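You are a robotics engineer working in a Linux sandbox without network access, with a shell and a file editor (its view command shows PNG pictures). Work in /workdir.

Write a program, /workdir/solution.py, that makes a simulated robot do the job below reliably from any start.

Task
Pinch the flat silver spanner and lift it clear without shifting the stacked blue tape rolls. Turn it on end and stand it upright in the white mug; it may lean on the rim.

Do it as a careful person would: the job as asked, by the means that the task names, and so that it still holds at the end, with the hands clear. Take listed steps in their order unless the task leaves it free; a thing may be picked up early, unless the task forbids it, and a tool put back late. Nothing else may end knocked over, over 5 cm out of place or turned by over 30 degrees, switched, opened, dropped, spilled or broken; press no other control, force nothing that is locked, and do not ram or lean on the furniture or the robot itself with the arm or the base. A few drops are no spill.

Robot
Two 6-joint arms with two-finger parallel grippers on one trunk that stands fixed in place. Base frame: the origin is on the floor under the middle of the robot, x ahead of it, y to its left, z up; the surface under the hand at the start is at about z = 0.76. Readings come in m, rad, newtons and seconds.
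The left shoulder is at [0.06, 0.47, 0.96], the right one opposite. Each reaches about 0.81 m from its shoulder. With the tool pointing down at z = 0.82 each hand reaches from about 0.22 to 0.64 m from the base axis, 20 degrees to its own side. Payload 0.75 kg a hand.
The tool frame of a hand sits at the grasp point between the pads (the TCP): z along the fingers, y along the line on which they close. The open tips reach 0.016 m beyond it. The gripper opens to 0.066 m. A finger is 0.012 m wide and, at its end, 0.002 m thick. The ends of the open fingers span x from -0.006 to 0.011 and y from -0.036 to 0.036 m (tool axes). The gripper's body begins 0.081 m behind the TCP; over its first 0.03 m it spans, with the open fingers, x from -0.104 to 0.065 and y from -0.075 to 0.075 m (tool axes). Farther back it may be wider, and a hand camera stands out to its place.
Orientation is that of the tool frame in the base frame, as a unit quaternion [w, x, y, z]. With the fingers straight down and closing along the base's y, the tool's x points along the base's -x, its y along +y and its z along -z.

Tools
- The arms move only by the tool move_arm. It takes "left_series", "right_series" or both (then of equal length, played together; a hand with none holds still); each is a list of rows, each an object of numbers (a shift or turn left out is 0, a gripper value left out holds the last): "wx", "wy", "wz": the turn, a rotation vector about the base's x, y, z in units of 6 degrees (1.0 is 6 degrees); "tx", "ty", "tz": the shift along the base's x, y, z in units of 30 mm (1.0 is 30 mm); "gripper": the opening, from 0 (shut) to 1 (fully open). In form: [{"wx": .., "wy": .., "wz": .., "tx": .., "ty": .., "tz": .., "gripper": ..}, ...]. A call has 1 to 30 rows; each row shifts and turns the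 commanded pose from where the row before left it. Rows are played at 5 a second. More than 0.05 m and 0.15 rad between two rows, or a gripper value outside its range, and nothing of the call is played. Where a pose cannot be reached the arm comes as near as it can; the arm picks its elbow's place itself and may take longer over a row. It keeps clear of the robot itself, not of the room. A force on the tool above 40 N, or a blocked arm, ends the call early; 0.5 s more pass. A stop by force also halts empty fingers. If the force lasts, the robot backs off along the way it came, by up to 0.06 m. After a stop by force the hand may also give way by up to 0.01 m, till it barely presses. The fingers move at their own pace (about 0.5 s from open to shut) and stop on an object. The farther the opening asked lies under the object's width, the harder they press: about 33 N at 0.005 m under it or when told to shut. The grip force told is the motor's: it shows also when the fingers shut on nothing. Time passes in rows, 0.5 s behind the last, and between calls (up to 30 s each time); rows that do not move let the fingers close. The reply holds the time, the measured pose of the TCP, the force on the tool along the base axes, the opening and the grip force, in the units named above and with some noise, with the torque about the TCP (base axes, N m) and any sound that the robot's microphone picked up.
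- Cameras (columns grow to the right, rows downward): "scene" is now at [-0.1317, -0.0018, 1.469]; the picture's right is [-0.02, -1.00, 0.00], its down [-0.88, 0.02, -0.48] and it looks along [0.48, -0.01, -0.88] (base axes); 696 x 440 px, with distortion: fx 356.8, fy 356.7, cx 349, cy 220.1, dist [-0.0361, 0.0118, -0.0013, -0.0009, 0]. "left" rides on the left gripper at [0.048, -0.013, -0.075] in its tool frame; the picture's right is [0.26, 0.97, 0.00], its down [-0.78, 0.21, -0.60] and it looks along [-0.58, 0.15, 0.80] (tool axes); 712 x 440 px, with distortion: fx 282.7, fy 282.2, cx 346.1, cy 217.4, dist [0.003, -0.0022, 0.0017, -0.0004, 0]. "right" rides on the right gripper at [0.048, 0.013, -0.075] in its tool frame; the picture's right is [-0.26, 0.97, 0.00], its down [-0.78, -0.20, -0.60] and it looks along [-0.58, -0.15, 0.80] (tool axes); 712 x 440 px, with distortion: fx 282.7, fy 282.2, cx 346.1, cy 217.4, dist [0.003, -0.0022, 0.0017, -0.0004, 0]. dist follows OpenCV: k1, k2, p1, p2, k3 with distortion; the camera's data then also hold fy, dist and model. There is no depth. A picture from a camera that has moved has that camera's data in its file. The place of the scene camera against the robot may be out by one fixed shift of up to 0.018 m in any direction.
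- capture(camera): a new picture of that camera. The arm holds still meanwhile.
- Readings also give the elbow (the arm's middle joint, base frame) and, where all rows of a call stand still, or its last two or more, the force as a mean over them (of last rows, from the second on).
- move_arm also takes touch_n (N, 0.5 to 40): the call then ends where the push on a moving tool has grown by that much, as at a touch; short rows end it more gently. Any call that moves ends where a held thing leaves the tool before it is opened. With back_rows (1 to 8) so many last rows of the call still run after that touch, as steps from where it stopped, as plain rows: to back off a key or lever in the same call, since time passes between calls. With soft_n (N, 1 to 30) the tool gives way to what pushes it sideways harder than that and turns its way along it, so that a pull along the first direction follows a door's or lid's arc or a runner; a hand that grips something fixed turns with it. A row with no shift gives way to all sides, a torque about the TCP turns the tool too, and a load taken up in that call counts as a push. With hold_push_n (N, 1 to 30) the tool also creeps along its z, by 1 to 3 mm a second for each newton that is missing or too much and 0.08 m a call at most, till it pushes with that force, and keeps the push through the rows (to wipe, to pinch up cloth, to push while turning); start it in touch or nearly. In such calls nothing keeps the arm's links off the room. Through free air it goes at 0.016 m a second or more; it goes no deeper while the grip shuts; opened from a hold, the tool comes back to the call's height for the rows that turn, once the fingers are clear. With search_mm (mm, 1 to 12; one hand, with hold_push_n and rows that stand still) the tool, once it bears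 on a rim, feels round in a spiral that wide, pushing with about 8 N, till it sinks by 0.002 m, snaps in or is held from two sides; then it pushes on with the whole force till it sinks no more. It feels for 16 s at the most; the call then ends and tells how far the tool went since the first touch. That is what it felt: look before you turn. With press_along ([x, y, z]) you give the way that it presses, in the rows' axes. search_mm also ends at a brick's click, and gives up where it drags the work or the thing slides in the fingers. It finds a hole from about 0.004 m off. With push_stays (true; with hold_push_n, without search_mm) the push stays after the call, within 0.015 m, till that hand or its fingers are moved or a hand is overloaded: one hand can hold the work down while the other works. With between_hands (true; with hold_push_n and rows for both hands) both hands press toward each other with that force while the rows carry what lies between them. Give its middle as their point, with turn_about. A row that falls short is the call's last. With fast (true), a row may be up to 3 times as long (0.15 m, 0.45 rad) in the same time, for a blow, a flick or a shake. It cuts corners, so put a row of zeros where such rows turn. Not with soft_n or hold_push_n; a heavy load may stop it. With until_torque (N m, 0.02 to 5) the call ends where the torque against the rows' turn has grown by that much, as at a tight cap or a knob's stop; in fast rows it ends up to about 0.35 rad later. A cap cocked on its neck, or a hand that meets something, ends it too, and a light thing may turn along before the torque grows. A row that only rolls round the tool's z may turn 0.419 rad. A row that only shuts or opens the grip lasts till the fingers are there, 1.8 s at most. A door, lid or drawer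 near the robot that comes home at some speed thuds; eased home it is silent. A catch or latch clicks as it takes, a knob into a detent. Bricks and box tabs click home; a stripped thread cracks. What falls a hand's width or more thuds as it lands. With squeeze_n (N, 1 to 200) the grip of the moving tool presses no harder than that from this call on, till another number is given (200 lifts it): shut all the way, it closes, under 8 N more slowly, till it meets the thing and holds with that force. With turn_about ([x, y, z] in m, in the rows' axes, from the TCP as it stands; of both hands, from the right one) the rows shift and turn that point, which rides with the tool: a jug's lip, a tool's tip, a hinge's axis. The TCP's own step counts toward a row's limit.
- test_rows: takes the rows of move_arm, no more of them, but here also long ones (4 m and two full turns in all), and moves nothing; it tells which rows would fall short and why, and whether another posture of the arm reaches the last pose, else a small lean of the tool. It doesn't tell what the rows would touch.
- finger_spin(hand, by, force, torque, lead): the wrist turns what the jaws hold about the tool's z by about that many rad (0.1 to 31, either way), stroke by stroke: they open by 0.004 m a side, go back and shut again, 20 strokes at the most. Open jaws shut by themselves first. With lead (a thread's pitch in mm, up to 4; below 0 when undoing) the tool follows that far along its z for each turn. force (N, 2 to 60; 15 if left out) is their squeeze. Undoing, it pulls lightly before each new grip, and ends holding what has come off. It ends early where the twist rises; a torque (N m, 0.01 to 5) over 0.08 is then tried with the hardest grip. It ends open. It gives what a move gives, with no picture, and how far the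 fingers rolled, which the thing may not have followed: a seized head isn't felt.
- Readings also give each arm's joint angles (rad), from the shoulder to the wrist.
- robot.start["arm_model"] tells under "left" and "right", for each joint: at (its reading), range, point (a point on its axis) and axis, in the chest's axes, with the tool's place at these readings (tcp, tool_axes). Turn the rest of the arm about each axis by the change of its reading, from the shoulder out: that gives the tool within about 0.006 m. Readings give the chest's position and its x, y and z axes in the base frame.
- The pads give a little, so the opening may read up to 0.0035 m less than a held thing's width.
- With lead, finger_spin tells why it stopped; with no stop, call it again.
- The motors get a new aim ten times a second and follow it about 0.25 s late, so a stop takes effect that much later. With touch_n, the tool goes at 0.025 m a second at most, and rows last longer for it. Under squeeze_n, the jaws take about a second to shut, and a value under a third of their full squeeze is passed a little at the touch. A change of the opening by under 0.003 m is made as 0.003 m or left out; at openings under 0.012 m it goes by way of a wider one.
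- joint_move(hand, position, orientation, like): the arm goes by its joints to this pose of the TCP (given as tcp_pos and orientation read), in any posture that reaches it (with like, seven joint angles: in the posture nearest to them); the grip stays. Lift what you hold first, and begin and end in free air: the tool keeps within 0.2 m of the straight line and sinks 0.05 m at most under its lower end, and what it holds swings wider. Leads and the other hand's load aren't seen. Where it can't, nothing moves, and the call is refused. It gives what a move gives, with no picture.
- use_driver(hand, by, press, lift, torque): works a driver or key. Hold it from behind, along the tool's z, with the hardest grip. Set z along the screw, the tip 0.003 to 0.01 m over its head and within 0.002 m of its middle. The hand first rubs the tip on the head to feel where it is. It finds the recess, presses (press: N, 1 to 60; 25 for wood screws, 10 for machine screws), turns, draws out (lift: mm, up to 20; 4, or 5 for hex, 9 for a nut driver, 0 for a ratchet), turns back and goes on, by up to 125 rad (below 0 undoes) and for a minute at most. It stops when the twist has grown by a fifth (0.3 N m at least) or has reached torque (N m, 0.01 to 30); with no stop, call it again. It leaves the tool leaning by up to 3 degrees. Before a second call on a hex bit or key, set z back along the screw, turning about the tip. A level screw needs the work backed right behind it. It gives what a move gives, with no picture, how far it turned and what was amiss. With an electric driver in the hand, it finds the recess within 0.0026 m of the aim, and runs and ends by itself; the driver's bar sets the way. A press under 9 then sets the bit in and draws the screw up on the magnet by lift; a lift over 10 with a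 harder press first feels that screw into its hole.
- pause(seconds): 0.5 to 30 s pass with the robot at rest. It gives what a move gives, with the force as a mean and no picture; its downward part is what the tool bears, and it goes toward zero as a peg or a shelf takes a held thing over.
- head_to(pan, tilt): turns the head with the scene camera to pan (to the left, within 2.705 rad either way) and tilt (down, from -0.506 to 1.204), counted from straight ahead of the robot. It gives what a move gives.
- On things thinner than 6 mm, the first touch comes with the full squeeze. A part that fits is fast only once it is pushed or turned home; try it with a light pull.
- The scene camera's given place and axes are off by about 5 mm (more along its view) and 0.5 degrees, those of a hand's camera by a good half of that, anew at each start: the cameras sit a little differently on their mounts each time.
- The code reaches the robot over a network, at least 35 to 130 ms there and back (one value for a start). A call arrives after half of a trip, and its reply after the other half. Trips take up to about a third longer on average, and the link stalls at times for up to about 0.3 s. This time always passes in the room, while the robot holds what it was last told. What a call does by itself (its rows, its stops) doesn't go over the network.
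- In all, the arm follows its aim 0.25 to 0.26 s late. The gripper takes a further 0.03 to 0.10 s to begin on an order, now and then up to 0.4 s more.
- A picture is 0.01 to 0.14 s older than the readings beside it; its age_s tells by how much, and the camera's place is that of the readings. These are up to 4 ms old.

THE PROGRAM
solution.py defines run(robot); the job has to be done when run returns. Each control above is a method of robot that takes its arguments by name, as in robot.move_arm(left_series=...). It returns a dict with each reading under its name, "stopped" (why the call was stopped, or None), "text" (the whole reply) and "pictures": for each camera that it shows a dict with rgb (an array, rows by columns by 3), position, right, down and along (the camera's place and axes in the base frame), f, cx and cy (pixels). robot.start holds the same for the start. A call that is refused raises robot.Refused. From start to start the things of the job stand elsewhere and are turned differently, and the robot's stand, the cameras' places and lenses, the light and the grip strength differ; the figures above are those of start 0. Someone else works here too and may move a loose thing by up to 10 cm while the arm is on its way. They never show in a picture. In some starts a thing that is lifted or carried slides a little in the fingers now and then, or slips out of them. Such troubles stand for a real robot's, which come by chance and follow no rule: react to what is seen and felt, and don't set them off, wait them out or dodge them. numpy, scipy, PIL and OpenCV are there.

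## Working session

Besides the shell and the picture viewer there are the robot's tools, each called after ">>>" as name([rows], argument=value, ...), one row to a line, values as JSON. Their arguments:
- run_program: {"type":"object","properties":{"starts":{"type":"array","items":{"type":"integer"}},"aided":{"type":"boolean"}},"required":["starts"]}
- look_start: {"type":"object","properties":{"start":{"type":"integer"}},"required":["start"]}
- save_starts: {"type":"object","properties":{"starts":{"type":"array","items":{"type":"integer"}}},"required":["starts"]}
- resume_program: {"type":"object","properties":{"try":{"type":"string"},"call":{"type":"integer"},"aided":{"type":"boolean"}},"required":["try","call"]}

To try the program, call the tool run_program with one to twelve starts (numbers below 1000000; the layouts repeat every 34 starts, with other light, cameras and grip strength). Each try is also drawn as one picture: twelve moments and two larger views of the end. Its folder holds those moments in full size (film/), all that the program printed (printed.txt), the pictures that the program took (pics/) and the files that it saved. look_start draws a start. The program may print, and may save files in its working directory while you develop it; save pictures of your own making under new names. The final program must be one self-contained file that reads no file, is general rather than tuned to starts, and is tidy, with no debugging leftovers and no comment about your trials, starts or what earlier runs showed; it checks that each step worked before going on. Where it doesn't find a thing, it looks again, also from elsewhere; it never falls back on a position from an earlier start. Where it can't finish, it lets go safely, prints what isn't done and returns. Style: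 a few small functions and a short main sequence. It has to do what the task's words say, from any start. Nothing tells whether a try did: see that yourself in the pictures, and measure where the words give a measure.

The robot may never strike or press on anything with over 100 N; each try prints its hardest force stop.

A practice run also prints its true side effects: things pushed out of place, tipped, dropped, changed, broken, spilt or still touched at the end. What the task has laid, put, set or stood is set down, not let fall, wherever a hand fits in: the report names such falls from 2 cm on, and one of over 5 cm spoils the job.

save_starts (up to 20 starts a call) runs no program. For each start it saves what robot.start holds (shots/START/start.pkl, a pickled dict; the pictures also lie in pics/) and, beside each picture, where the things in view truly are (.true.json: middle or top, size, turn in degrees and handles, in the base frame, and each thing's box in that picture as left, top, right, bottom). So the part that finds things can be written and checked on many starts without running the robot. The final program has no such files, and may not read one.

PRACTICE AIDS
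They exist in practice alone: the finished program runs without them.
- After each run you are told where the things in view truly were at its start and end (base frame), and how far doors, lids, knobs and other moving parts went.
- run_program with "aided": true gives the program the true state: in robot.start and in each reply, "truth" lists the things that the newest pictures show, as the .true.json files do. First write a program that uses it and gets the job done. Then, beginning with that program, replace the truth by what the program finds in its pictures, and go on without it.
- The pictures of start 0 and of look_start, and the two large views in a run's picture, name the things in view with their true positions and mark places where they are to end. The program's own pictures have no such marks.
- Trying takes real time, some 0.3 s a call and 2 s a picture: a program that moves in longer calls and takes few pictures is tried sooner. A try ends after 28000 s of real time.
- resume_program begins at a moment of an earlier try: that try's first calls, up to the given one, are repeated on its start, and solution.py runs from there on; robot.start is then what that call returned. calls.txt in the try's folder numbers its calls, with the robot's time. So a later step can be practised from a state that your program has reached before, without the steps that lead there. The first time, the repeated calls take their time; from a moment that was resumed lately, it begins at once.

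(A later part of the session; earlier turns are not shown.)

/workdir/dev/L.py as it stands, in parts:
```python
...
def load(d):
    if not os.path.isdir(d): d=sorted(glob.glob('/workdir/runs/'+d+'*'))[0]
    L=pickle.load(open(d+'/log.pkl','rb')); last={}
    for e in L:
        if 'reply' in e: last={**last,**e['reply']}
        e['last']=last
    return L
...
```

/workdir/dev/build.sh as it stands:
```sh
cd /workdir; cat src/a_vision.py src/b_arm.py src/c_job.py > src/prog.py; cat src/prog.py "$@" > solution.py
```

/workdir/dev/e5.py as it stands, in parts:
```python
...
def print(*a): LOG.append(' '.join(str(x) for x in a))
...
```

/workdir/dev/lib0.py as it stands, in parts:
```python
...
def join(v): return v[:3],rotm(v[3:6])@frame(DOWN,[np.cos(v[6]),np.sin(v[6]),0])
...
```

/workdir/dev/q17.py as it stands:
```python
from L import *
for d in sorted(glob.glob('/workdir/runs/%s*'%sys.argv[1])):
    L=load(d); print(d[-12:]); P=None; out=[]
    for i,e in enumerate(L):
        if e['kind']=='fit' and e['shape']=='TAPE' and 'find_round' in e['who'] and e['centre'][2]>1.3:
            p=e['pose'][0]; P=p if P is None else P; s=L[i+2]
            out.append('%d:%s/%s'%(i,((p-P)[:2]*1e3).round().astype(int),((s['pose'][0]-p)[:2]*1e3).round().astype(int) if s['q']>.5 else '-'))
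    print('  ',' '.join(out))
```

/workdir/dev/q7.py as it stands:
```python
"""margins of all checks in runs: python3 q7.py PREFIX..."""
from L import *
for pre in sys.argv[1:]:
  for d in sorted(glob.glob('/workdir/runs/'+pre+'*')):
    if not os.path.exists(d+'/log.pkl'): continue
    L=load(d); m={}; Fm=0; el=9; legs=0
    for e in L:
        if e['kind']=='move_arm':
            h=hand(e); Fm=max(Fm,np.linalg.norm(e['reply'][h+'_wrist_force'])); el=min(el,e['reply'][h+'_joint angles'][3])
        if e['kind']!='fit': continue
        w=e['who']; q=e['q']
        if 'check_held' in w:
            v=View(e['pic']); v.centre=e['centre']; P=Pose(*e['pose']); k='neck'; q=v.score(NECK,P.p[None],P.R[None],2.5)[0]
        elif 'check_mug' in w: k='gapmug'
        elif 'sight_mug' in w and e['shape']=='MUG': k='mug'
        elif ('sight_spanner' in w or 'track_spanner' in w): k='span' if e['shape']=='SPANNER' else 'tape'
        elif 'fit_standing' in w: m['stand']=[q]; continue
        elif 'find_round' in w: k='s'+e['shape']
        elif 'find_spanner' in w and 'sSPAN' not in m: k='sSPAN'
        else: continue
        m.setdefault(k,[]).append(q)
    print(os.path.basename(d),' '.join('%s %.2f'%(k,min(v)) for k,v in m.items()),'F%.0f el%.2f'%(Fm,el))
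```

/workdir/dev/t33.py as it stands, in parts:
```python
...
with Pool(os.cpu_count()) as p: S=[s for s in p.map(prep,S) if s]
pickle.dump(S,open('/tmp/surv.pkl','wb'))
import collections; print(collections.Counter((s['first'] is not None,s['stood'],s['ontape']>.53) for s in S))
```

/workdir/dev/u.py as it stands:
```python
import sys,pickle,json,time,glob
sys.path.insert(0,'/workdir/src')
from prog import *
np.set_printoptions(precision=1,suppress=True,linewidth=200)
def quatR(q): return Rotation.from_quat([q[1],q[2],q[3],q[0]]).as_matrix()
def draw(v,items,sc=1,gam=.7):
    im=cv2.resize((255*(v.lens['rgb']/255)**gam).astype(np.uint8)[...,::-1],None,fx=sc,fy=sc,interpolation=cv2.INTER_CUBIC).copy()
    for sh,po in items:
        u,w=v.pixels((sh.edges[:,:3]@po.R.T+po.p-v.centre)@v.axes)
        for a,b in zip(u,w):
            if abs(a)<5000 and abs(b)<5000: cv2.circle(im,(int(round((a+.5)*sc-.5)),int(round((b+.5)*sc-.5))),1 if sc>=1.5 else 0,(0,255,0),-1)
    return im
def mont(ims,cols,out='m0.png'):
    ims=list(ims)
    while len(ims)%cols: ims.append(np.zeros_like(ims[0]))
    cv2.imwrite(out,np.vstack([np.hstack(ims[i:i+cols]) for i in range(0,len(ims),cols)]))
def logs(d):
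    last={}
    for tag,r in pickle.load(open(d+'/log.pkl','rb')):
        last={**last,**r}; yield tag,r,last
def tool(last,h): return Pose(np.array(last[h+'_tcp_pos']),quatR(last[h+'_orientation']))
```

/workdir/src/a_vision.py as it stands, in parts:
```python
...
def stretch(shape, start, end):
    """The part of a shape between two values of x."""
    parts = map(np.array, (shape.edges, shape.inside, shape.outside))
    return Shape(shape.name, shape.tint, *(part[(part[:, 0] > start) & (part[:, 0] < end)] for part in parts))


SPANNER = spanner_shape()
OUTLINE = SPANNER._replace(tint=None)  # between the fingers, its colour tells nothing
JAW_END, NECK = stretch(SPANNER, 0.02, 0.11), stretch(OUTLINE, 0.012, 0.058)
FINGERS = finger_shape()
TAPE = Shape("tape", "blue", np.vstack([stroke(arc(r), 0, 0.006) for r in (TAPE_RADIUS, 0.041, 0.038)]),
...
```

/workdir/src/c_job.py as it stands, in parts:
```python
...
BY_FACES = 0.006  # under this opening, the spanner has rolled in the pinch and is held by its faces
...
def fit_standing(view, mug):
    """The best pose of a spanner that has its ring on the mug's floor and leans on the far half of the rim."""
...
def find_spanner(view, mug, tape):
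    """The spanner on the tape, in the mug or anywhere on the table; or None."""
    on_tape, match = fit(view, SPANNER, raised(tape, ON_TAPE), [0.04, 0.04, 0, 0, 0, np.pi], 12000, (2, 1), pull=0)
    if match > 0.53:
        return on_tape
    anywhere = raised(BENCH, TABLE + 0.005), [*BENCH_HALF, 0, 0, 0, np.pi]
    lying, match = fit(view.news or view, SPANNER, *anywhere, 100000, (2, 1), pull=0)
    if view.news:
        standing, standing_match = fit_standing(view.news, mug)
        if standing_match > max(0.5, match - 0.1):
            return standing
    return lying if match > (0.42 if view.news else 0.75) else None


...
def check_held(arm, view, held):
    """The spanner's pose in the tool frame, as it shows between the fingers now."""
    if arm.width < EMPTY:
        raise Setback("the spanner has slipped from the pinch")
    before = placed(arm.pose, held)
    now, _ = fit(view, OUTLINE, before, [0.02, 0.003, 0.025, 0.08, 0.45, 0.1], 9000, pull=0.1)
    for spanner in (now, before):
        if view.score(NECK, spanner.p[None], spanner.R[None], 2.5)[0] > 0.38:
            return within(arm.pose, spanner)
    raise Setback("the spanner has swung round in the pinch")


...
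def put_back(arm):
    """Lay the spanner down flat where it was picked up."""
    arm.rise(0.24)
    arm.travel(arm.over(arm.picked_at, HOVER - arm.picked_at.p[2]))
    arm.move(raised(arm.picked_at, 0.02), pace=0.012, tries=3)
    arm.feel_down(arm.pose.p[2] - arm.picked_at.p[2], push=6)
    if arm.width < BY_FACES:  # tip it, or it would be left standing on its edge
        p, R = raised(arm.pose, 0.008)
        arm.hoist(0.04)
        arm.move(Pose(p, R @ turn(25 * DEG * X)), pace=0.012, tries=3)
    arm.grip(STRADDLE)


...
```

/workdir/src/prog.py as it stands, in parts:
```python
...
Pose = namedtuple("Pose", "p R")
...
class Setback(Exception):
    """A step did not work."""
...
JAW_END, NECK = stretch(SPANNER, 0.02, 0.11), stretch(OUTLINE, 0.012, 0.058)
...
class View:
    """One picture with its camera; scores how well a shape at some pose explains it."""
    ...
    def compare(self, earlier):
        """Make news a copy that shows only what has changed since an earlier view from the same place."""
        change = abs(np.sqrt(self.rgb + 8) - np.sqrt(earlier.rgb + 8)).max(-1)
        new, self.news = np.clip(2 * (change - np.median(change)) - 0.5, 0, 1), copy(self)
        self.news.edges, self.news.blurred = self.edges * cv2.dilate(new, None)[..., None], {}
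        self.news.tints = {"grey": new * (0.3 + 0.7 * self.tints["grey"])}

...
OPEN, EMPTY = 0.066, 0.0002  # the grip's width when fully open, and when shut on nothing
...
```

```bash
cd /workdir; sed -i 's/p, R = raised(arm.pose, 0.008)/p, R = raised(arm.pose, 0.004)/' src/c_job.py; sh dev/build.sh; cd dev; export OMP_NUM_THREADS=1; cat > t34.py <<'E'
from L import *
import prog
S=[s for s in pickle.load(open('/tmp/surv.pkl','rb')) if s['ontape']<.53]
J=JAW_END
xs=np.linspace(.025,.068,6)
axis=[(x,0,0) for x in np.linspace(.022,.072,8)]+[(.08,.012,0),(.08,-.012,0)]
def halo(r,n=6,xs=xs): return [(x,r*np.cos(a+k),r*np.sin(a+k)) for k,x in enumerate(xs) for a in np.arange(n)*2*np.pi/n]
V={'old':J,
   'halo22':J._replace(inside=axis,outside=halo(.022)+[(.105,0,0)]*4),
   'edge':J._replace(inside=axis,outside=np.array(J.outside)[:,[0,2,1]][np.array(J.outside)[:,0]!=.085]),
   }
R={}
for s in S:
    v=View(s['pic'])
    if s['first']: v.compare(View(s['first']))
    r={}
    for k,sh in V.items():
        prog.JAW_END=sh; P,q=fit_standing(v.news or v,Pose(*s['mug'])); r[k]=(q,P.p-s['mug'][0])
    R[s['name']]=r
pickle.dump(R,open('/tmp/t34.pkl','wb'))
np.set_printoptions(precision=2)
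for head in (True,False):
  for st in (True,False):
    G=[s for s in S if (s['first'] is not None)==head and s['stood']==st]; print('head' if head else 'hand',st,len(G))
    for k in V:
        q=sorted((R[s['name']][k][0],s['name'],s['lying']) for s in G)
        print('  ',k,' '.join('%.2f(%s l%.2f)'%(a,n.replace('_start','/'),l) for a,n,l in (q[:5] if st else q[::-1][:5])))
E
time python3 t34.py
```

```text
head True 63
   old 0.40(031/224:077_scene l0.34) 0.40(031/224:093_scene l0.32) 0.65(020/45:83s l0.43) 0.71(031/206:079_scene l0.41) 0.76(031/204:082_scene l0.51)
   halo22 0.52(031/224:093_scene l0.32) 0.55(031/224:077_scene l0.34) 0.58(020/45:83s l0.43) 0.61(031/206:079_scene l0.41) 0.61(031/204:082_scene l0.51)
   edge 0.49(031/224:093_scene l0.32) 0.52(031/224:077_scene l0.34) 0.58(031/206:079_scene l0.41) 0.61(021/42:96s l0.44) 0.61(020/45:83s l0.43)
head False 46
   old 1.06(035/214:668s l0.56) 0.10(025/1:117s l0.81) 0.09(025/4:141s l0.48) 0.09(025/1:70s l0.82) 0.08(025/4:93s l0.49)
   halo22 0.93(035/214:668s l0.56) 0.11(025/1:117s l0.81) 0.08(025/4:141s l0.48) 0.08(025/4:93s l0.49) 0.08(025/1:70s l0.82)
   edge 0.86(035/214:668s l0.56) 0.19(025/1:117s l0.81) 0.16(025/1:70s l0.82) 0.09(025/4:141s l0.48) 0.09(025/4:93s l0.49)
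hand True 2
   old 0.31(031/224:081_left l0.60) 0.57(031/224:088_right l0.66)
   halo22 0.36(031/224:081_left l0.60) 0.62(031/224:088_right l0.66)
   edge 0.30(031/224:081_left l0.60) 0.61(031/224:088_right l0.66)
hand False 4
   old 0.63(025/4:109r l0.62) 0.63(025/4:157r l0.65) 0.61(025/4:85r l0.61) 0.61(025/4:133r l0.63)
   halo22 0.73(025/4:85r l0.61) 0.71(025/4:133r l0.63) 0.67(025/4:157r l0.65) 0.67(025/4:109r l0.62)
   edge 0.81(025/4:85r l0.61) 0.76(025/4:157r l0.65) 0.76(025/4:109r l0.62) 0.73(025/4:133r l0.63)
real	0m45.912s
user	0m46.422s
sys	0m0.649s
```

```bash
cd /workdir/dev; export OMP_NUM_THREADS=1; cat ../runs/031_start224/printed.txt; python3 - <<'E'
from L import *
L=load('035_start214'); print([t for e in L[660:670] if 'reply' in e for t in e['reply'].get('truth',[]) if 'spanner' in t['name']][-1:], len(L))
E
tail -3 ../runs/035_start214/printed.txt
python3 - <<'E'
s=open('t34.py').read()
a=s.index("V={'old'"); b=s.index("R={}")
s=s[:a]+'''hel=lambda r,x1:[(x,r*np.cos(a),r*np.sin(a)) for a,x in enumerate(np.linspace(.025,x1,38))]
V={'h22':J._replace(outside=hel(.022,.068)),'h28':J._replace(outside=hel(.028,.09)),'h18':J._replace(outside=hel(.018,.06))}
'''+s[b:]
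s=s.replace("for head in (True,False)","for head in (True,)")
open('t35.py','w').write(s)
E
python3 t35.py
```

```text
Setback: no camera shows the spanner together with the mug and the tape.
Setback: no camera shows the spanner together with the mug and the tape.
Setback: the spanner is not where it was seen.
Setback: no camera shows the spanner together with the mug and the tape.
Setback: no camera shows the spanner together with the mug and the tape.
Not done: the spanner is not seen standing in the mug.
[] 674
200 F33 [11.2 11.2 11.2] [ 4 -3] [ 2 -4] -1
Setback: the right arm was stopped: stopped in row 7 (right hand): the held thing left the tool; the commanded pose is now the measured one.
Done: the spanner stands in the mug.
head True 63
   h22 0.52(031/224:093_scene l0.32) 0.54(031/224:077_scene l0.34) 0.55(020/45:83s l0.43) 0.60(031/206:079_scene l0.41) 0.65(031/204:082_scene l0.51)
   h28 0.58(020/45:83s l0.43) 0.60(031/224:093_scene l0.32) 0.61(031/224:077_scene l0.34) 0.65(031/206:079_scene l0.41) 0.68(031/204:082_scene l0.51)
   h18 0.49(031/224:093_scene l0.32) 0.51(031/224:077_scene l0.34) 0.52(020/45:83s l0.43) 0.58(031/206:079_scene l0.41) 0.62(031/204:082_scene l0.51)
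head False 46
   h22 0.92(035/214:668s l0.56) 0.10(025/1:117s l0.81) 0.10(025/4:141s l0.48) 0.09(025/4:93s l0.49) 0.09(025/4:165s l0.49)
   h28 0.95(035/214:668s l0.56) 0.11(025/1:117s l0.81) 0.10(025/4:141s l0.48) 0.10(025/4:93s l0.49) 0.09(025/4:69s l0.48)
   h18 0.89(035/214:668s l0.56) 0.10(025/4:141s l0.48) 0.10(025/4:93s l0.49) 0.09(025/1:117s l0.81) 0.09(025/4:165s l0.49)
```

```bash
cd /workdir; python3 - <<'E'
p='src/a_vision.py'; s=open(p).read()
old="JAW_END, NECK = stretch(SPANNER, 0.02, 0.11), stretch(OUTLINE, 0.012, 0.058)\n"
new='''NECK = stretch(OUTLINE, 0.012, 0.058)
# What shows of it above the mug. That may be edge-on, so the outside points wind all round its axis.
JAW_END = stretch(SPANNER, 0.02, 0.11)._replace(
    outside=[(x, 0.028 * np.cos(a), 0.028 * np.sin(a)) for a, x in enumerate(np.linspace(0.025, 0.09, 38))])
'''
assert old in s; open(p,'w').write(s.replace(old,new))
p='src/c_job.py'; s=open(p).read()
old="if standing_match > max(0.5, match - 0.1):"
assert old in s; open(p,'w').write(s.replace(old,"if standing_match > max(0.42, match - 0.1):"))
E
sh dev/build.sh dev/hook.py; cd dev; OMP_NUM_THREADS=1 python3 - <<'E'
from L import *
R=pickle.load(open('/tmp/t34.pkl','rb')); S=[s for s in pickle.load(open('/tmp/surv.pkl','rb')) if s['ontape']<.53 and s['first'] is not None and s['stood']]
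print(sorted(round(float(R[s['name']]['h28'][0]-s['lying']),2) for s in S)[:10])
E
```

```text
[0.15, 0.17, 0.19, 0.24, 0.25, 0.26, 0.26, 0.27, 0.27, 0.27]
```

>>> run_program(starts=[248,258,267,259,245,250,224,214])

```text
start 248: the program ran to its end; ended at 76 s after 59 calls; force stops 0; side effects: none; picture: runs/039_start248/film.png
truly, at the start (base frame, m): 14 mm spanner middle [0.38, 0.02, 0.812], turned -90.0 degrees; mug top [0.4, -0.2, 0.767], turned -90.0 degrees; masking tape middle [0.38, 0.02, 0.797], turned -90.0 degrees; masking tape middle [0.38, 0.02, 0.772], turned -90.0 degrees; mug middle [0.4, -0.218, 0.807], turned -90.0 degrees; test box switch middle [0.509, 0.0, 0.812], turned to -12.0 degrees (shut -12.0, open 12.0); black test button middle [0.54, 0.022, 0.812], slid to -0.0 (shut 0.0, open 0.002); red reset button middle [0.54, -0.017, 0.812], slid to -0.0 (shut 0.0, open 0.002); front test outlet middle [0.517, -0.067, 0.801], slid to -0.0 (shut 0.0, open 0.0); cross screwdriver middle [0.5, 0.22, 0.775], turned -96.0 degrees; rear test outlet middle [0.571, -0.067, 0.801], slid to -0.0 (shut 0.0, open 0.0); steel washer middle [0.58, 0.12, 0.761], turned -33.0 degrees; power strip cord middle [0.568, -0.28, 0.772]; twist tie middle [0.578, -0.287, 0.776]; steel nut middle [0.6, 0.19, 0.764], turned -59.0 degrees; steel nut middle [0.625, 0.15, 0.764], turned -33.0 degrees
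truly, at the end (base frame, m): 14 mm spanner middle [0.42, -0.188, 0.844], turned 28.0 degrees; mug top [0.399, -0.2, 0.767], turned -90.0 degrees; mug middle [0.399, -0.218, 0.807], turned -90.0 degrees; number 4 strip outlet middle [0.56, -0.468, 0.789], slid to -0.0 (shut 0.0, open 0.0); cross screwdriver middle [0.5, 0.22, 0.775], turned -96.0 degrees; power strip switch middle [0.584, -0.432, 0.8], turned to -12.0 degrees (shut -12.0, open 12.0); number 5 strip outlet middle [0.571, -0.539, 0.789], slid to -0.0 (shut 0.0, open 0.0); power strip cord middle [0.568, -0.28, 0.772]; twist tie middle [0.578, -0.287, 0.776]; marker pen middle [0.58, 0.35, 0.769], turned -10.0 degrees
truly, parts that move: test box switch turns from -12 (shut) to 12 (open) degrees: -12 at the start, -12 to -12 on the way, -12 at the end; black test button slides from 0 (shut) to 2 (open) mm: -0 at the start, -0 to -0 on the way, -0 at the end; red reset button slides from 0 (shut) to 2 (open) mm: -0 at the start, -0 to -0 on the way, -0 at the end; front test outlet slides from 0 (shut) to 0 (open) mm: -0 at the start, -0 to -0 on the way, -0 at the end; rear test outlet slides from 0 (shut) to 0 (open) mm: -0 at the start, -0 to -0 on the way, -0 at the end; power strip switch turns from -12 (shut) to 12 (open) degrees: -12 at the start, -12 to -12 on the way, -12 at the end; number 4 strip outlet slides from 0 (shut) to 0 (open) mm: -0 at the start, -0 to -0 on the way, -0 at the end; number 5 strip outlet slides from 0 (shut) to 0 (open) mm: -0 at the start, -0 to -0 on the way, -0 at the end
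Done: the spanner stands in the mug.

start 258: the program ran to its end; ended at 73 s after 59 calls; force stops 0; side effects: none; picture: runs/039_start258/film.png
truly, at the start (base frame, m): 14 mm spanner middle [0.48, 0.02, 0.812], turned -90.0 degrees; mug middle [0.5, -0.218, 0.807], turned -90.0 degrees; intake card middle [0.62, 0.72, 0.76], turned -87.0 degrees; power strip cord middle [0.668, -0.28, 0.772]; twist tie middle [0.678, -0.287, 0.776]; power strip switch middle [0.685, -0.432, 0.8], turned to -12.0 degrees (shut -12.0, open 12.0); number 4 strip outlet middle [0.66, -0.468, 0.789], slid to -0.0 (shut 0.0, open 0.0); front test outlet middle [0.617, -0.067, 0.801], slid to -0.0 (shut 0.0, open 0.0); power strip plug middle [0.715, -0.39, 0.776], turned 104.0 degrees; number 1 strip outlet middle [0.718, -0.46, 0.789], slid to -0.0 (shut 0.0, open 0.0); masking tape middle [0.48, 0.02, 0.797], turned -90.0 degrees; number 5 strip outlet middle [0.671, -0.539, 0.789], slid to -0.0 (shut 0.0, open 0.0); rear test outlet middle [0.671, -0.067, 0.801], slid to -0.0 (shut 0.0, open 0.0); test box switch middle [0.609, 0.0, 0.812], turned to -12.0 degrees (shut -12.0, open 12.0)
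truly, at the end (base frame, m): 14 mm spanner middle [0.522, -0.184, 0.844], turned 36.0 degrees; mug middle [0.503, -0.217, 0.807], turned -86.0 degrees
truly, parts that move: power strip switch turns from -12 (shut) to 12 (open) degrees: -12 at the start, -12 to -12 on the way, -12 at the end; number 4 strip outlet slides from 0 (shut) to 0 (open) mm: -0 at the start, -0 to -0 on the way, -0 at the end; front test outlet slides from 0 (shut) to 0 (open) mm: -0 at the start, -0 to -0 on the way, -0 at the end; number 1 strip outlet slides from 0 (shut) to 0 (open) mm: -0 at the start, -0 to -0 on the way, -0 at the end; number 5 strip outlet slides from 0 (shut) to 0 (open) mm: -0 at the start, -0 to -0 on the way, -0 at the end; rear test outlet slides from 0 (shut) to 0 (open) mm: -0 at the start, -0 to -0 on the way, -0 at the end; test box switch turns from -12 (shut) to 12 (open) degrees: -12 at the start, -12 to -12 on the way, -12 at the end; number 2 strip outlet slides from 0 (shut) to 0 (open) mm: -0 at the start, -0 to -0 on the way, -0 at the end
Done: the spanner stands in the mug.

start 267: the program ran to its end; ended at 75 s after 55 calls; force stops 0; side effects: none; picture: runs/039_start267/film.png
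truly, at the start (base frame, m): 14 mm spanner middle [0.48, 0.02, 0.812], turned -90.0 degrees; mug middle [0.5, -0.218, 0.807], turned -90.0 degrees; masking tape middle [0.48, 0.02, 0.797], turned -90.0 degrees; masking tape middle [0.48, 0.02, 0.772], turned -90.0 degrees; front test outlet middle [0.617, -0.067, 0.801], slid to -0.0 (shut 0.0, open 0.0); power strip cord middle [0.668, -0.28, 0.772]; test box switch middle [0.609, 0.0, 0.812], turned to -12.0 degrees (shut -12.0, open 12.0); twist tie middle [0.678, -0.287, 0.776]; red reset button middle [0.64, -0.017, 0.812], slid to -0.0 (shut 0.0, open 0.002); rear test outlet middle [0.671, -0.067, 0.801], slid to -0.0 (shut 0.0, open 0.0); black test button middle [0.64, 0.022, 0.812], slid to -0.0 (shut 0.0, open 0.002); power strip switch middle [0.684, -0.432, 0.8], turned to -12.0 degrees (shut -12.0, open 12.0); number 4 strip outlet middle [0.66, -0.468, 0.789], slid to -0.0 (shut 0.0, open 0.0)
truly, at the end (base frame, m): 14 mm spanner middle [0.522, -0.21, 0.844], turned -22.0 degrees; mug middle [0.5, -0.218, 0.807], turned -90.0 degrees
truly, parts that move: front test outlet slides from 0 (shut) to 0 (open) mm: -0 at the start, -0 to -0 on the way, -0 at the end; test box switch turns from -12 (shut) to 12 (open) degrees: -12 at the start, -12 to -12 on the way, -12 at the end; red reset button slides from 0 (shut) to 2 (open) mm: -0 at the start, -0 to -0 on the way, -0 at the end; rear test outlet slides from 0 (shut) to 0 (open) mm: -0 at the start, -0 to -0 on the way, -0 at the end; black test button slides from 0 (shut) to 2 (open) mm: -0 at the start, -0 to -0 on the way, -0 at the end; power strip switch turns from -12 (shut) to 12 (open) degrees: -12 at the start, -12 to -12 on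 the way, -12 at the end; number 4 strip outlet slides from 0 (shut) to 0 (open) mm: -0 at the start, -0 to -0 on the way, -0 at the end; number 5 strip outlet slides from 0 (shut) to 0 (open) mm: -0 at the start, -0 to -0 on the way, -0 at the end
Done: the spanner stands in the mug.

start 259: the program ran to its end; ended at 75 s after 58 calls; force stops 0; side effects: none; picture: runs/039_start259/film.png
truly, at the start (base frame, m): 14 mm spanner middle [0.43, 0.07, 0.812], turned -90.0 degrees; mug top [0.45, -0.15, 0.767], turned -90.0 degrees; masking tape middle [0.43, 0.07, 0.797], turned -90.0 degrees; masking tape middle [0.43, 0.07, 0.772], turned -90.0 degrees; mug middle [0.45, -0.168, 0.807], turned -90.0 degrees; test box switch middle [0.559, 0.05, 0.812], turned to -12.0 degrees (shut -12.0, open 12.0); black test button middle [0.59, 0.072, 0.812], slid to -0.0 (shut 0.0, open 0.002); red reset button middle [0.59, 0.033, 0.812], slid to -0.0 (shut 0.0, open 0.002); front test outlet middle [0.567, -0.017, 0.801], slid to -0.0 (shut 0.0, open 0.0); cross screwdriver middle [0.55, 0.27, 0.775], turned -96.0 degrees; rear test outlet middle [0.621, -0.017, 0.801], slid to -0.0 (shut 0.0, open 0.0); steel washer middle [0.63, 0.17, 0.761], turned -33.0 degrees; power strip cord middle [0.618, -0.23, 0.772]; twist tie middle [0.628, -0.237, 0.776]; steel nut middle [0.65, 0.24, 0.764], turned -59.0 degrees; steel nut middle [0.675, 0.2, 0.764], turned -33.0 degrees
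truly, at the end (base frame, m): 14 mm spanner middle [0.466, -0.132, 0.844], turned 40.0 degrees; mug top [0.45, -0.15, 0.767], turned -90.0 degrees; mug middle [0.45, -0.168, 0.807], turned -90.0 degrees; cross screwdriver middle [0.55, 0.27, 0.775], turned -96.0 degrees; number 4 strip outlet middle [0.61, -0.418, 0.789], slid to -0.0 (shut 0.0, open 0.0)
truly, parts that move: test box switch turns from -12 (shut) to 12 (open) degrees: -12 at the start, -12 to -12 on the way, -12 at the end; black test button slides from 0 (shut) to 2 (open) mm: -0 at the start, -0 to -0 on the way, -0 at the end; red reset button slides from 0 (shut) to 2 (open) mm: -0 at the start, -0 to -0 on the way, -0 at the end; front test outlet slides from 0 (shut) to 0 (open) mm: -0 at the start, -0 to -0 on the way, -0 at the end; rear test outlet slides from 0 (shut) to 0 (open) mm: -0 at the start, -0 to -0 on the way, -0 at the end; number 4 strip outlet slides from 0 (shut) to 0 (open) mm: -0 at the start, -0 to -0 on the way, -0 at the end; power strip switch turns from -12 (shut) to 12 (open) degrees: -12 at the start, -12 to -12 on the way, -12 at the end; number 5 strip outlet slides from 0 (shut) to 0 (open) mm: -0 at the start, -0 to -0 on the way, -0 at the end
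Done: the spanner stands in the mug.

start 245: the program ran to its end; ended at 89 s after 64 calls; force stops 0; side effects: none; picture: runs/039_start245/film.png
truly, at the start (base frame, m): 14 mm spanner middle [0.38, 0.07, 0.812], turned -90.0 degrees; mug top [0.4, -0.15, 0.767], turned -90.0 degrees; mug middle [0.4, -0.168, 0.807], turned -90.0 degrees; masking tape middle [0.38, 0.07, 0.797], turned -90.0 degrees; masking tape middle [0.38, 0.07, 0.772], turned -90.0 degrees; front test outlet middle [0.517, -0.017, 0.801], slid to -0.0 (shut 0.0, open 0.0); test box switch middle [0.509, 0.05, 0.812], turned to -12.0 degrees (shut -12.0, open 12.0); black test button middle [0.54, 0.072, 0.812], slid to -0.0 (shut 0.0, open 0.002); red reset button middle [0.54, 0.033, 0.812], slid to -0.0 (shut 0.0, open 0.002); power strip cord middle [0.568, -0.23, 0.772]; rear test outlet middle [0.571, -0.017, 0.801], slid to -0.0 (shut 0.0, open 0.0); twist tie middle [0.578, -0.237, 0.776]; cross screwdriver middle [0.5, 0.27, 0.775], turned -96.0 degrees; steel washer middle [0.58, 0.17, 0.761], turned -33.0 degrees; power strip switch middle [0.584, -0.382, 0.8], turned to -12.0 degrees (shut -12.0, open 12.0); steel nut middle [0.6, 0.24, 0.764], turned -59.0 degrees
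truly, at the end (base frame, m): 14 mm spanner middle [0.423, -0.16, 0.844], turned -31.0 degrees; mug top [0.401, -0.15, 0.767], turned -89.0 degrees; mug middle [0.401, -0.168, 0.807], turned -89.0 degrees; cross screwdriver middle [0.5, 0.27, 0.775], turned -96.0 degrees; number 4 strip outlet middle [0.56, -0.418, 0.789], slid to -0.0 (shut 0.0, open 0.0); power strip switch middle [0.584, -0.382, 0.8], turned to -12.0 degrees (shut -12.0, open 12.0); number 5 strip outlet middle [0.571, -0.489, 0.789], slid to -0.0 (shut 0.0, open 0.0); marker pen middle [0.58, 0.4, 0.769], turned -10.0 degrees; masking tape middle [0.38, 0.07, 0.797], turned -90.0 degrees
truly, parts that move: front test outlet slides from 0 (shut) to 0 (open) mm: -0 at the start, -0 to -0 on the way, -0 at the end; test box switch turns from -12 (shut) to 12 (open) degrees: -12 at the start, -12 to -12 on the way, -12 at the end; black test button slides from 0 (shut) to 2 (open) mm: -0 at the start, -0 to -0 on the way, -0 at the end; red reset button slides from 0 (shut) to 2 (open) mm: -0 at the start, -0 to -0 on the way, -0 at the end; rear test outlet slides from 0 (shut) to 0 (open) mm: -0 at the start, -0 to -0 on the way, -0 at the end; power strip switch turns from -12 (shut) to 12 (open) degrees: -12 at the start, -12 to -12 on the way, -12 at the end; number 4 strip outlet slides from 0 (shut) to 0 (open) mm: -0 at the start, -0 to -0 on the way, -0 at the end; number 5 strip outlet slides from 0 (shut) to 0 (open) mm: -0 at the start, -0 to -0 on the way, -0 at the end
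Done: the spanner stands in the mug.

start 250: the program ran to its end; ended at 90 s after 63 calls; force stops 0; side effects: none; picture: runs/039_start250/film.png
truly, at the start (base frame, m): 14 mm spanner middle [0.38, 0.07, 0.812], turned -90.0 degrees; mug top [0.4, -0.15, 0.767], turned -90.0 degrees; masking tape middle [0.38, 0.07, 0.797], turned -90.0 degrees; mug middle [0.4, -0.168, 0.807], turned -90.0 degrees; masking tape middle [0.38, 0.07, 0.772], turned -90.0 degrees; test box switch middle [0.509, 0.05, 0.812], turned to -12.0 degrees (shut -12.0, open 12.0); black test button middle [0.54, 0.072, 0.812], slid to -0.0 (shut 0.0, open 0.002); red reset button middle [0.54, 0.033, 0.812], slid to -0.0 (shut 0.0, open 0.002); front test outlet middle [0.517, -0.017, 0.801], slid to -0.0 (shut 0.0, open 0.0); power strip cord middle [0.568, -0.23, 0.772]; twist tie middle [0.578, -0.237, 0.776]; power strip switch middle [0.584, -0.382, 0.8], turned to -12.0 degrees (shut -12.0, open 12.0); rear test outlet middle [0.571, -0.017, 0.801], slid to -0.0 (shut 0.0, open 0.0); number 4 strip outlet middle [0.56, -0.418, 0.789], slid to -0.0 (shut 0.0, open 0.0); cross screwdriver middle [0.5, 0.27, 0.775], turned -96.0 degrees; power strip plug middle [0.614, -0.34, 0.776], turned 104.0 degrees
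truly, at the end (base frame, m): 14 mm spanner middle [0.424, -0.152, 0.844], turned -13.0 degrees; mug top [0.4, -0.15, 0.767], turned -90.0 degrees; mug middle [0.4, -0.168, 0.807], turned -90.0 degrees; cross screwdriver middle [0.5, 0.27, 0.775], turned -96.0 degrees; number 4 strip outlet middle [0.56, -0.418, 0.789], slid to -0.0 (shut 0.0, open 0.0); power strip switch middle [0.584, -0.382, 0.8], turned to -12.0 degrees (shut -12.0, open 12.0); number 5 strip outlet middle [0.571, -0.489, 0.789], slid to -0.0 (shut 0.0, open 0.0); marker pen middle [0.58, 0.4, 0.769], turned -10.0 degrees; masking tape middle [0.38, 0.07, 0.797], turned -90.0 degrees; power strip middle [0.599, -0.482, 0.779], turned -82.0 degrees
truly, parts that move: test box switch turns from -12 (shut) to 12 (open) degrees: -12 at the start, -12 to -12 on the way, -12 at the end; black test button slides from 0 (shut) to 2 (open) mm: -0 at the start, -0 to -0 on the way, -0 at the end; red reset button slides from 0 (shut) to 2 (open) mm: -0 at the start, -0 to -0 on the way, -0 at the end; front test outlet slides from 0 (shut) to 0 (open) mm: -0 at the start, -0 to -0 on the way, -0 at the end; power strip switch turns from -12 (shut) to 12 (open) degrees: -12 at the start, -12 to -12 on the way, -12 at the end; rear test outlet slides from 0 (shut) to 0 (open) mm: -0 at the start, -0 to -0 on the way, -0 at the end; number 4 strip outlet slides from 0 (shut) to 0 (open) mm: -0 at the start, -0 to -0 on the way, -0 at the end; number 1 strip outlet slides from 0 (shut) to 0 (open) mm: -0 at the start, -0 to -0 on the way, -0 at the end
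Done: the spanner stands in the mug.

start 224: the program ran to its end; ended at 80 s after 64 calls; force stops 0; side effects: none; picture: runs/039_start224/film.png
truly, at the start (base frame, m): 14 mm spanner middle [0.48, 0.02, 0.812], turned -90.0 degrees; mug top [0.5, -0.2, 0.767], turned -90.0 degrees; mug middle [0.5, -0.218, 0.807], turned -90.0 degrees; masking tape middle [0.48, 0.02, 0.797], turned -90.0 degrees; masking tape middle [0.48, 0.02, 0.772], turned -90.0 degrees; power strip cord middle [0.668, -0.28, 0.772]; twist tie middle [0.678, -0.287, 0.776]; test box switch middle [0.609, 0.0, 0.812], turned to -12.0 degrees (shut -12.0, open 12.0); front test outlet middle [0.617, -0.067, 0.801], slid to -0.0 (shut 0.0, open 0.0); power strip switch middle [0.684, -0.432, 0.8], turned to -12.0 degrees (shut -12.0, open 12.0); number 4 strip outlet middle [0.66, -0.468, 0.789], slid to -0.0 (shut 0.0, open 0.0); black test button middle [0.64, 0.022, 0.812], slid to -0.0 (shut 0.0, open 0.002); red reset button middle [0.64, -0.017, 0.812], slid to -0.0 (shut 0.0, open 0.002); rear test outlet middle [0.671, -0.067, 0.801], slid to -0.0 (shut 0.0, open 0.0); power strip plug middle [0.714, -0.39, 0.776], turned 104.0 degrees; cross screwdriver middle [0.6, 0.22, 0.775], turned -96.0 degrees
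truly, at the end (base frame, m): 14 mm spanner middle [0.519, -0.186, 0.844], turned 38.0 degrees; mug top [0.5, -0.2, 0.767], turned -90.0 degrees; mug middle [0.5, -0.218, 0.807], turned -90.0 degrees
truly, parts that move: test box switch turns from -12 (shut) to 12 (open) degrees: -12 at the start, -12 to -12 on the way, -12 at the end; front test outlet slides from 0 (shut) to 0 (open) mm: -0 at the start, -0 to -0 on the way, -0 at the end; power strip switch turns from -12 (shut) to 12 (open) degrees: -12 at the start, -12 to -12 on the way, -12 at the end; number 4 strip outlet slides from 0 (shut) to 0 (open) mm: -0 at the start, -0 to -0 on the way, -0 at the end; black test button slides from 0 (shut) to 2 (open) mm: -0 at the start, -0 to -0 on the way, -0 at the end; red reset button slides from 0 (shut) to 2 (open) mm: -0 at the start, -0 to -0 on the way, -0 at the end; rear test outlet slides from 0 (shut) to 0 (open) mm: -0 at the start, -0 to -0 on the way, -0 at the end; number 1 strip outlet slides from 0 (shut) to 0 (open) mm: -0 at the start, -0 to -0 on the way, -0 at the end
Done: the spanner stands in the mug.

start 214: the program ran to its end; ended at 73 s after 62 calls; force stops 0; side effects: none; picture: runs/039_start214/film.png
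truly, at the start (base frame, m): 14 mm spanner middle [0.38, 0.02, 0.812], turned -90.0 degrees; mug top [0.4, -0.2, 0.767], turned -90.0 degrees; masking tape middle [0.38, 0.02, 0.797], turned -90.0 degrees; masking tape middle [0.38, 0.02, 0.772], turned -90.0 degrees; mug middle [0.4, -0.218, 0.807], turned -90.0 degrees; test box switch middle [0.509, 0.0, 0.812], turned to -12.0 degrees (shut -12.0, open 12.0); black test button middle [0.54, 0.022, 0.812], slid to -0.0 (shut 0.0, open 0.002); red reset button middle [0.54, -0.017, 0.812], slid to -0.0 (shut 0.0, open 0.002); front test outlet middle [0.517, -0.067, 0.801], slid to -0.0 (shut 0.0, open 0.0); cross screwdriver middle [0.5, 0.22, 0.775], turned -96.0 degrees; rear test outlet middle [0.571, -0.067, 0.801], slid to -0.0 (shut 0.0, open 0.0); steel washer middle [0.58, 0.12, 0.761], turned -33.0 degrees; power strip cord middle [0.568, -0.28, 0.772]; twist tie middle [0.578, -0.287, 0.776]; steel nut middle [0.6, 0.19, 0.764], turned -59.0 degrees; steel nut middle [0.625, 0.15, 0.764], turned -33.0 degrees
truly, at the end (base frame, m): 14 mm spanner middle [0.423, -0.194, 0.844], turned 13.0 degrees; mug top [0.4, -0.2, 0.767], turned -91.0 degrees; mug middle [0.399, -0.218, 0.807], turned -91.0 degrees; number 4 strip outlet middle [0.56, -0.468, 0.789], slid to -0.0 (shut 0.0, open 0.0); cross screwdriver middle [0.5, 0.22, 0.775], turned -96.0 degrees; power strip switch middle [0.584, -0.432, 0.8], turned to -12.0 degrees (shut -12.0, open 12.0); number 5 strip outlet middle [0.571, -0.539, 0.789], slid to -0.0 (shut 0.0, open 0.0); power strip cord middle [0.568, -0.28, 0.772]; marker pen middle [0.58, 0.35, 0.769], turned -10.0 degrees; twist tie middle [0.578, -0.287, 0.776]
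truly, parts that move: test box switch turns from -12 (shut) to 12 (open) degrees: -12 at the start, -12 to -12 on the way, -12 at the end; black test button slides from 0 (shut) to 2 (open) mm: -0 at the start, -0 to -0 on the way, -0 at the end; red reset button slides from 0 (shut) to 2 (open) mm: -0 at the start, -0 to -0 on the way, -0 at the end; front test outlet slides from 0 (shut) to 0 (open) mm: -0 at the start, -0 to -0 on the way, -0 at the end; rear test outlet slides from 0 (shut) to 0 (open) mm: -0 at the start, -0 to -0 on the way, -0 at the end; power strip switch turns from -12 (shut) to 12 (open) degrees: -12 at the start, -12 to -12 on the way, -12 at the end; number 4 strip outlet slides from 0 (shut) to 0 (open) mm: -0 at the start, -0 to -0 on the way, -0 at the end; number 5 strip outlet slides from 0 (shut) to 0 (open) mm: -0 at the start, -0 to -0 on the way, -0 at the end
Done: the spanner stands in the mug.
```

```bash
cd /workdir/dev; export OMP_NUM_THREADS=1; python3 q7.py 039; python3 q17.py 039; python3 L.py 039_start258 44 80
```

```text
039_start214 sTAPE 0.90 sMUG 1.00 sSPAN 0.71 mug 1.04 tape 0.59 span 0.91 neck 0.72 gapmug 0.77 stand 0.91 F25 el0.91
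039_start224 sTAPE 0.86 sMUG 1.01 sSPAN 0.73 mug 1.14 tape 0.56 span 0.80 neck 0.44 gapmug 0.72 stand 0.92 F26 el0.89
039_start245 sTAPE 0.94 sMUG 0.99 sSPAN 0.72 mug 1.11 tape 0.57 span 0.93 neck 0.73 gapmug 0.71 stand 0.94 F30 el0.78
039_start248 sTAPE 1.07 sMUG 0.98 sSPAN 0.66 mug 1.13 tape 0.56 span 1.00 neck 0.65 gapmug 0.83 stand 0.93 F24 el0.90
039_start250 sTAPE 0.92 sMUG 1.05 sSPAN 0.83 mug 1.15 tape 0.60 span 1.01 neck 0.81 gapmug 1.01 stand 0.94 F33 el0.81
039_start258 sTAPE 0.88 sMUG 0.86 sSPAN 0.66 mug 0.96 tape 0.49 span 0.82 neck 0.75 gapmug 0.63 stand 0.81 F21 el0.82
039_start259 sTAPE 0.90 sMUG 1.00 sSPAN 0.72 mug 0.96 tape 0.52 span 0.86 neck 0.75 gapmug 0.63 stand 0.87 F26 el0.81
039_start267 sTAPE 0.85 sMUG 0.87 sSPAN 0.74 mug 1.12 tape 0.54 span 0.81 neck 0.72 gapmug 0.77 stand 0.91 F25 el0.79
039_start214
   7:[0 0]/[0 1] 88:[-1  0]/-
039_start224
   7:[0 0]/[0 2] 94:[0 0]/-
039_start245
   6:[0 0]/[1 0] 88:[1 0]/-
039_start248
   7:[0 0]/[ 0 -1] 81:[0 0]/-
039_start250
   6:[0 0]/[1 2] 87:[0 0]/-
039_start258
   6:[0 0]/[2 2] 83:[0 0]/-
039_start259
   7:[0 0]/[0 1] 82:[0 0]/-
039_start267
   6:[0 0]/[1 2] 79:[0 0]/-
45   fit TAPE q0.49 [489  25 815] tool [-5.  -4.2  4.5] axis 
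46   fit SPANNER q0.82 [488  26 818] tool [-7.3 -3.5  3.7] axis [ 81  -1 -58]
47 36s pinch_and_lift/grip r 3 [484  19 816] w10.3 F [-7 -8  5] 
48 38s hoist/step r 6 [492  24 843] w10.3 F [10  8 -9] 
50   fit SPANNER q0.50 [494  30 847] tool [-7.6 -2.2  0.7] axis [ 81   0 -59]
51 40s move/step r 5 [496  27 937] w10.3 F [  1   1 -10] 
52 43s move/step r 10 [419 -91 967] w10.3 F [13 14  0] 
53 45s move/step r 10 [ 510 -194  999] w10.3 F [15 14  0] 
55   fit SPANNER q0.41 [ 507 -192  998] tool [-2.7 -1.7 -1.1] axis [ 79   1 -61]
56   fit MUG q0.63 [ 498 -193  862] tool [-102.7    0.6   92.2] axis 
57 48s move/step r 7 [ 508 -198  948] w10.3 F [1 2 5] 
58 49s move/step r 2 [ 508 -196  922] w10.3 F [-12 -11   0] 
60   fit SPANNER q0.38 [ 505 -194  920] tool [-3.8 -1.7 -1.1] axis [ 80   0 -59]
61 50s move/step r 4 [ 512 -193  879] w10.3 F [1 2 4] 
62 51s move/step r 1 [ 509 -193  873] w10.3 F [-3 -3  3] 
64   fit SPANNER q0.43 [ 505 -191  871] tool [-4.6 -1.8 -0.8] axis [ 81   0 -59]
65 52s feel_down/step r 1 [ 509 -193  871] w10.3 F [-2 -1  5] 
66 53s feel_down/step r 1 [ 509 -193  868] w10.3 F [-1  1  5] 
67 54s feel_down/step r 1 [ 509 -193  865] w10.3 F [-2  0  6] 
68 55s feel_down/step r 1 [ 509 -193  862] w10.3 F [-1  0  5] 
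69 56s feel_down/step r 1 [ 510 -193  860] w10.3 F [1 2 4] 
70 56s feel_down/step r 1 [ 510 -193  859] w10.3 F [-1  1  6] 
71 57s feel_down/step r 1 [ 510 -193  856] w10.3 F [1 2 6] 
72 58s feel_down/step r 1 [ 510 -193  856] w10.3 F [ 0  1 10] 
73 58s feel_down/step r 1 [ 510 -193  856] w10.3 F [-2  1 12] 
74 59s stand_in_mug/step r 1 [ 509 -193  856] w10.3 F [-2 -2  6] 
75 61s stand_in_mug/grip r 3 [ 509 -193  855] w27.1 F [-1  0  6] 
76 62s move/step r 4 [ 504 -196  860] w27.3 F [  2  -2 -10] 
77 63s move/step r 4 [ 509 -192  884] w27.3 F [  1  -1 -10] 
78 65s stand_in_mug/step r 6 [ 466 -188  981] w65.9 F [ 8  7 -4] 
79 68s move/step r 11 [ 431 -298 1021] w65.9 F [ 8  6 -4] 
80 70s move/step r 10 [ 356 -374 1046] w65.9 F [13  6  2] 
```

```bash
cd /workdir; python3 - <<'E'
p='src/c_job.py'; s=open(p).read()
old='''    if arm.width < EMPTY:
        raise Setback("the spanner has slipped from the pinch")
'''
new='''    if arm.width < BY_FACES:
        raise Setback("the spanner has rolled in the pinch or slipped from it")
'''
assert old in s; open(p,'w').write(s.replace(old,new))
E
sh dev/build.sh dev/hook.py; cp src/prog.py dev/v7_solution.py; awk 'length>120' src/prog.py; wc -l src/prog.py; diff dev/v6_solution.py src/prog.py
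```

```text
781 src/prog.py
106c106,109
< JAW_END, NECK = stretch(SPANNER, 0.02, 0.11), stretch(OUTLINE, 0.012, 0.058)
---
> NECK = stretch(OUTLINE, 0.012, 0.058)
> # What shows of it above the mug. That may be edge-on, so the outside points wind all round its axis.
> JAW_END = stretch(SPANNER, 0.02, 0.11)._replace(
>     outside=[(x, 0.028 * np.cos(a), 0.028 * np.sin(a)) for a, x in enumerate(np.linspace(0.025, 0.09, 38))])
252c255
< OPEN, EMPTY = 0.066, 0.0005  # the grip's width when fully open, and when shut on nothing
---
> OPEN, EMPTY = 0.066, 0.0002  # the grip's width when fully open, and when shut on nothing
404a408,412
>     def hoist(self, height):
>         """Lift by the shoulder alone: joints that break loose one after another would first swing the hand aside."""
>         twist = self.forward(self.joints)[1][:, 1]
>         self.step(*np.split(twist * height / twist[2], 2), pace=0.012)
> 
406c414
<         """Lift the hand to at least this height above the table, at first straight up."""
---
>         """Lift the hand to at least this height above the table."""
408c416
<             self.step(0.05 * UP, pace=0.012)
---
>             self.hoist(0.055)
449a458
> BY_FACES = 0.006  # under this opening, the spanner has rolled in the pinch and is held by its faces
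567c576
<         if standing_match > max(0.5, match - 0.1):
---
>         if standing_match > max(0.42, match - 0.1):
620,621c629,630
<     if arm.width < EMPTY:
<         raise Setback("the spanner has slipped from the pinch")
---
>     if arm.width < BY_FACES:
>         raise Setback("the spanner has rolled in the pinch or slipped from it")
688c697
<     arm.step(0.055 * UP, pace=0.012)
---
>     arm.hoist(0.06)
725a735,747
> def put_back(arm):
>     """Lay the spanner down flat where it was picked up."""
>     arm.rise(0.24)
>     arm.travel(arm.over(arm.picked_at, HOVER - arm.picked_at.p[2]))
>     arm.move(raised(arm.picked_at, 0.02), pace=0.012, tries=3)
>     arm.feel_down(arm.pose.p[2] - arm.picked_at.p[2], push=6)
>     if arm.width < BY_FACES:  # tip it, or it would be left standing on its edge
>         p, R = raised(arm.pose, 0.004)
>         arm.hoist(0.04)
>         arm.move(Pose(p, R @ turn(25 * DEG * X)), pace=0.012, tries=3)
>     arm.grip(STRADDLE)
> 
> 
727c749
<     """Lay down what the hand still holds where it was picked up, and park the arm."""
---
>     """Put back what the hand still holds, and park the arm."""
729,733c751
<         arm.rise(0.24)
<         arm.travel(arm.over(arm.picked_at, HOVER - arm.picked_at.p[2]))
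<         arm.move(raised(arm.picked_at, 0.015), pace=0.012)
<         arm.feel_down(arm.pose.p[2] - arm.picked_at.p[2], push=6)
<         arm.grip(0.02)
---
>         put_back(arm)
```

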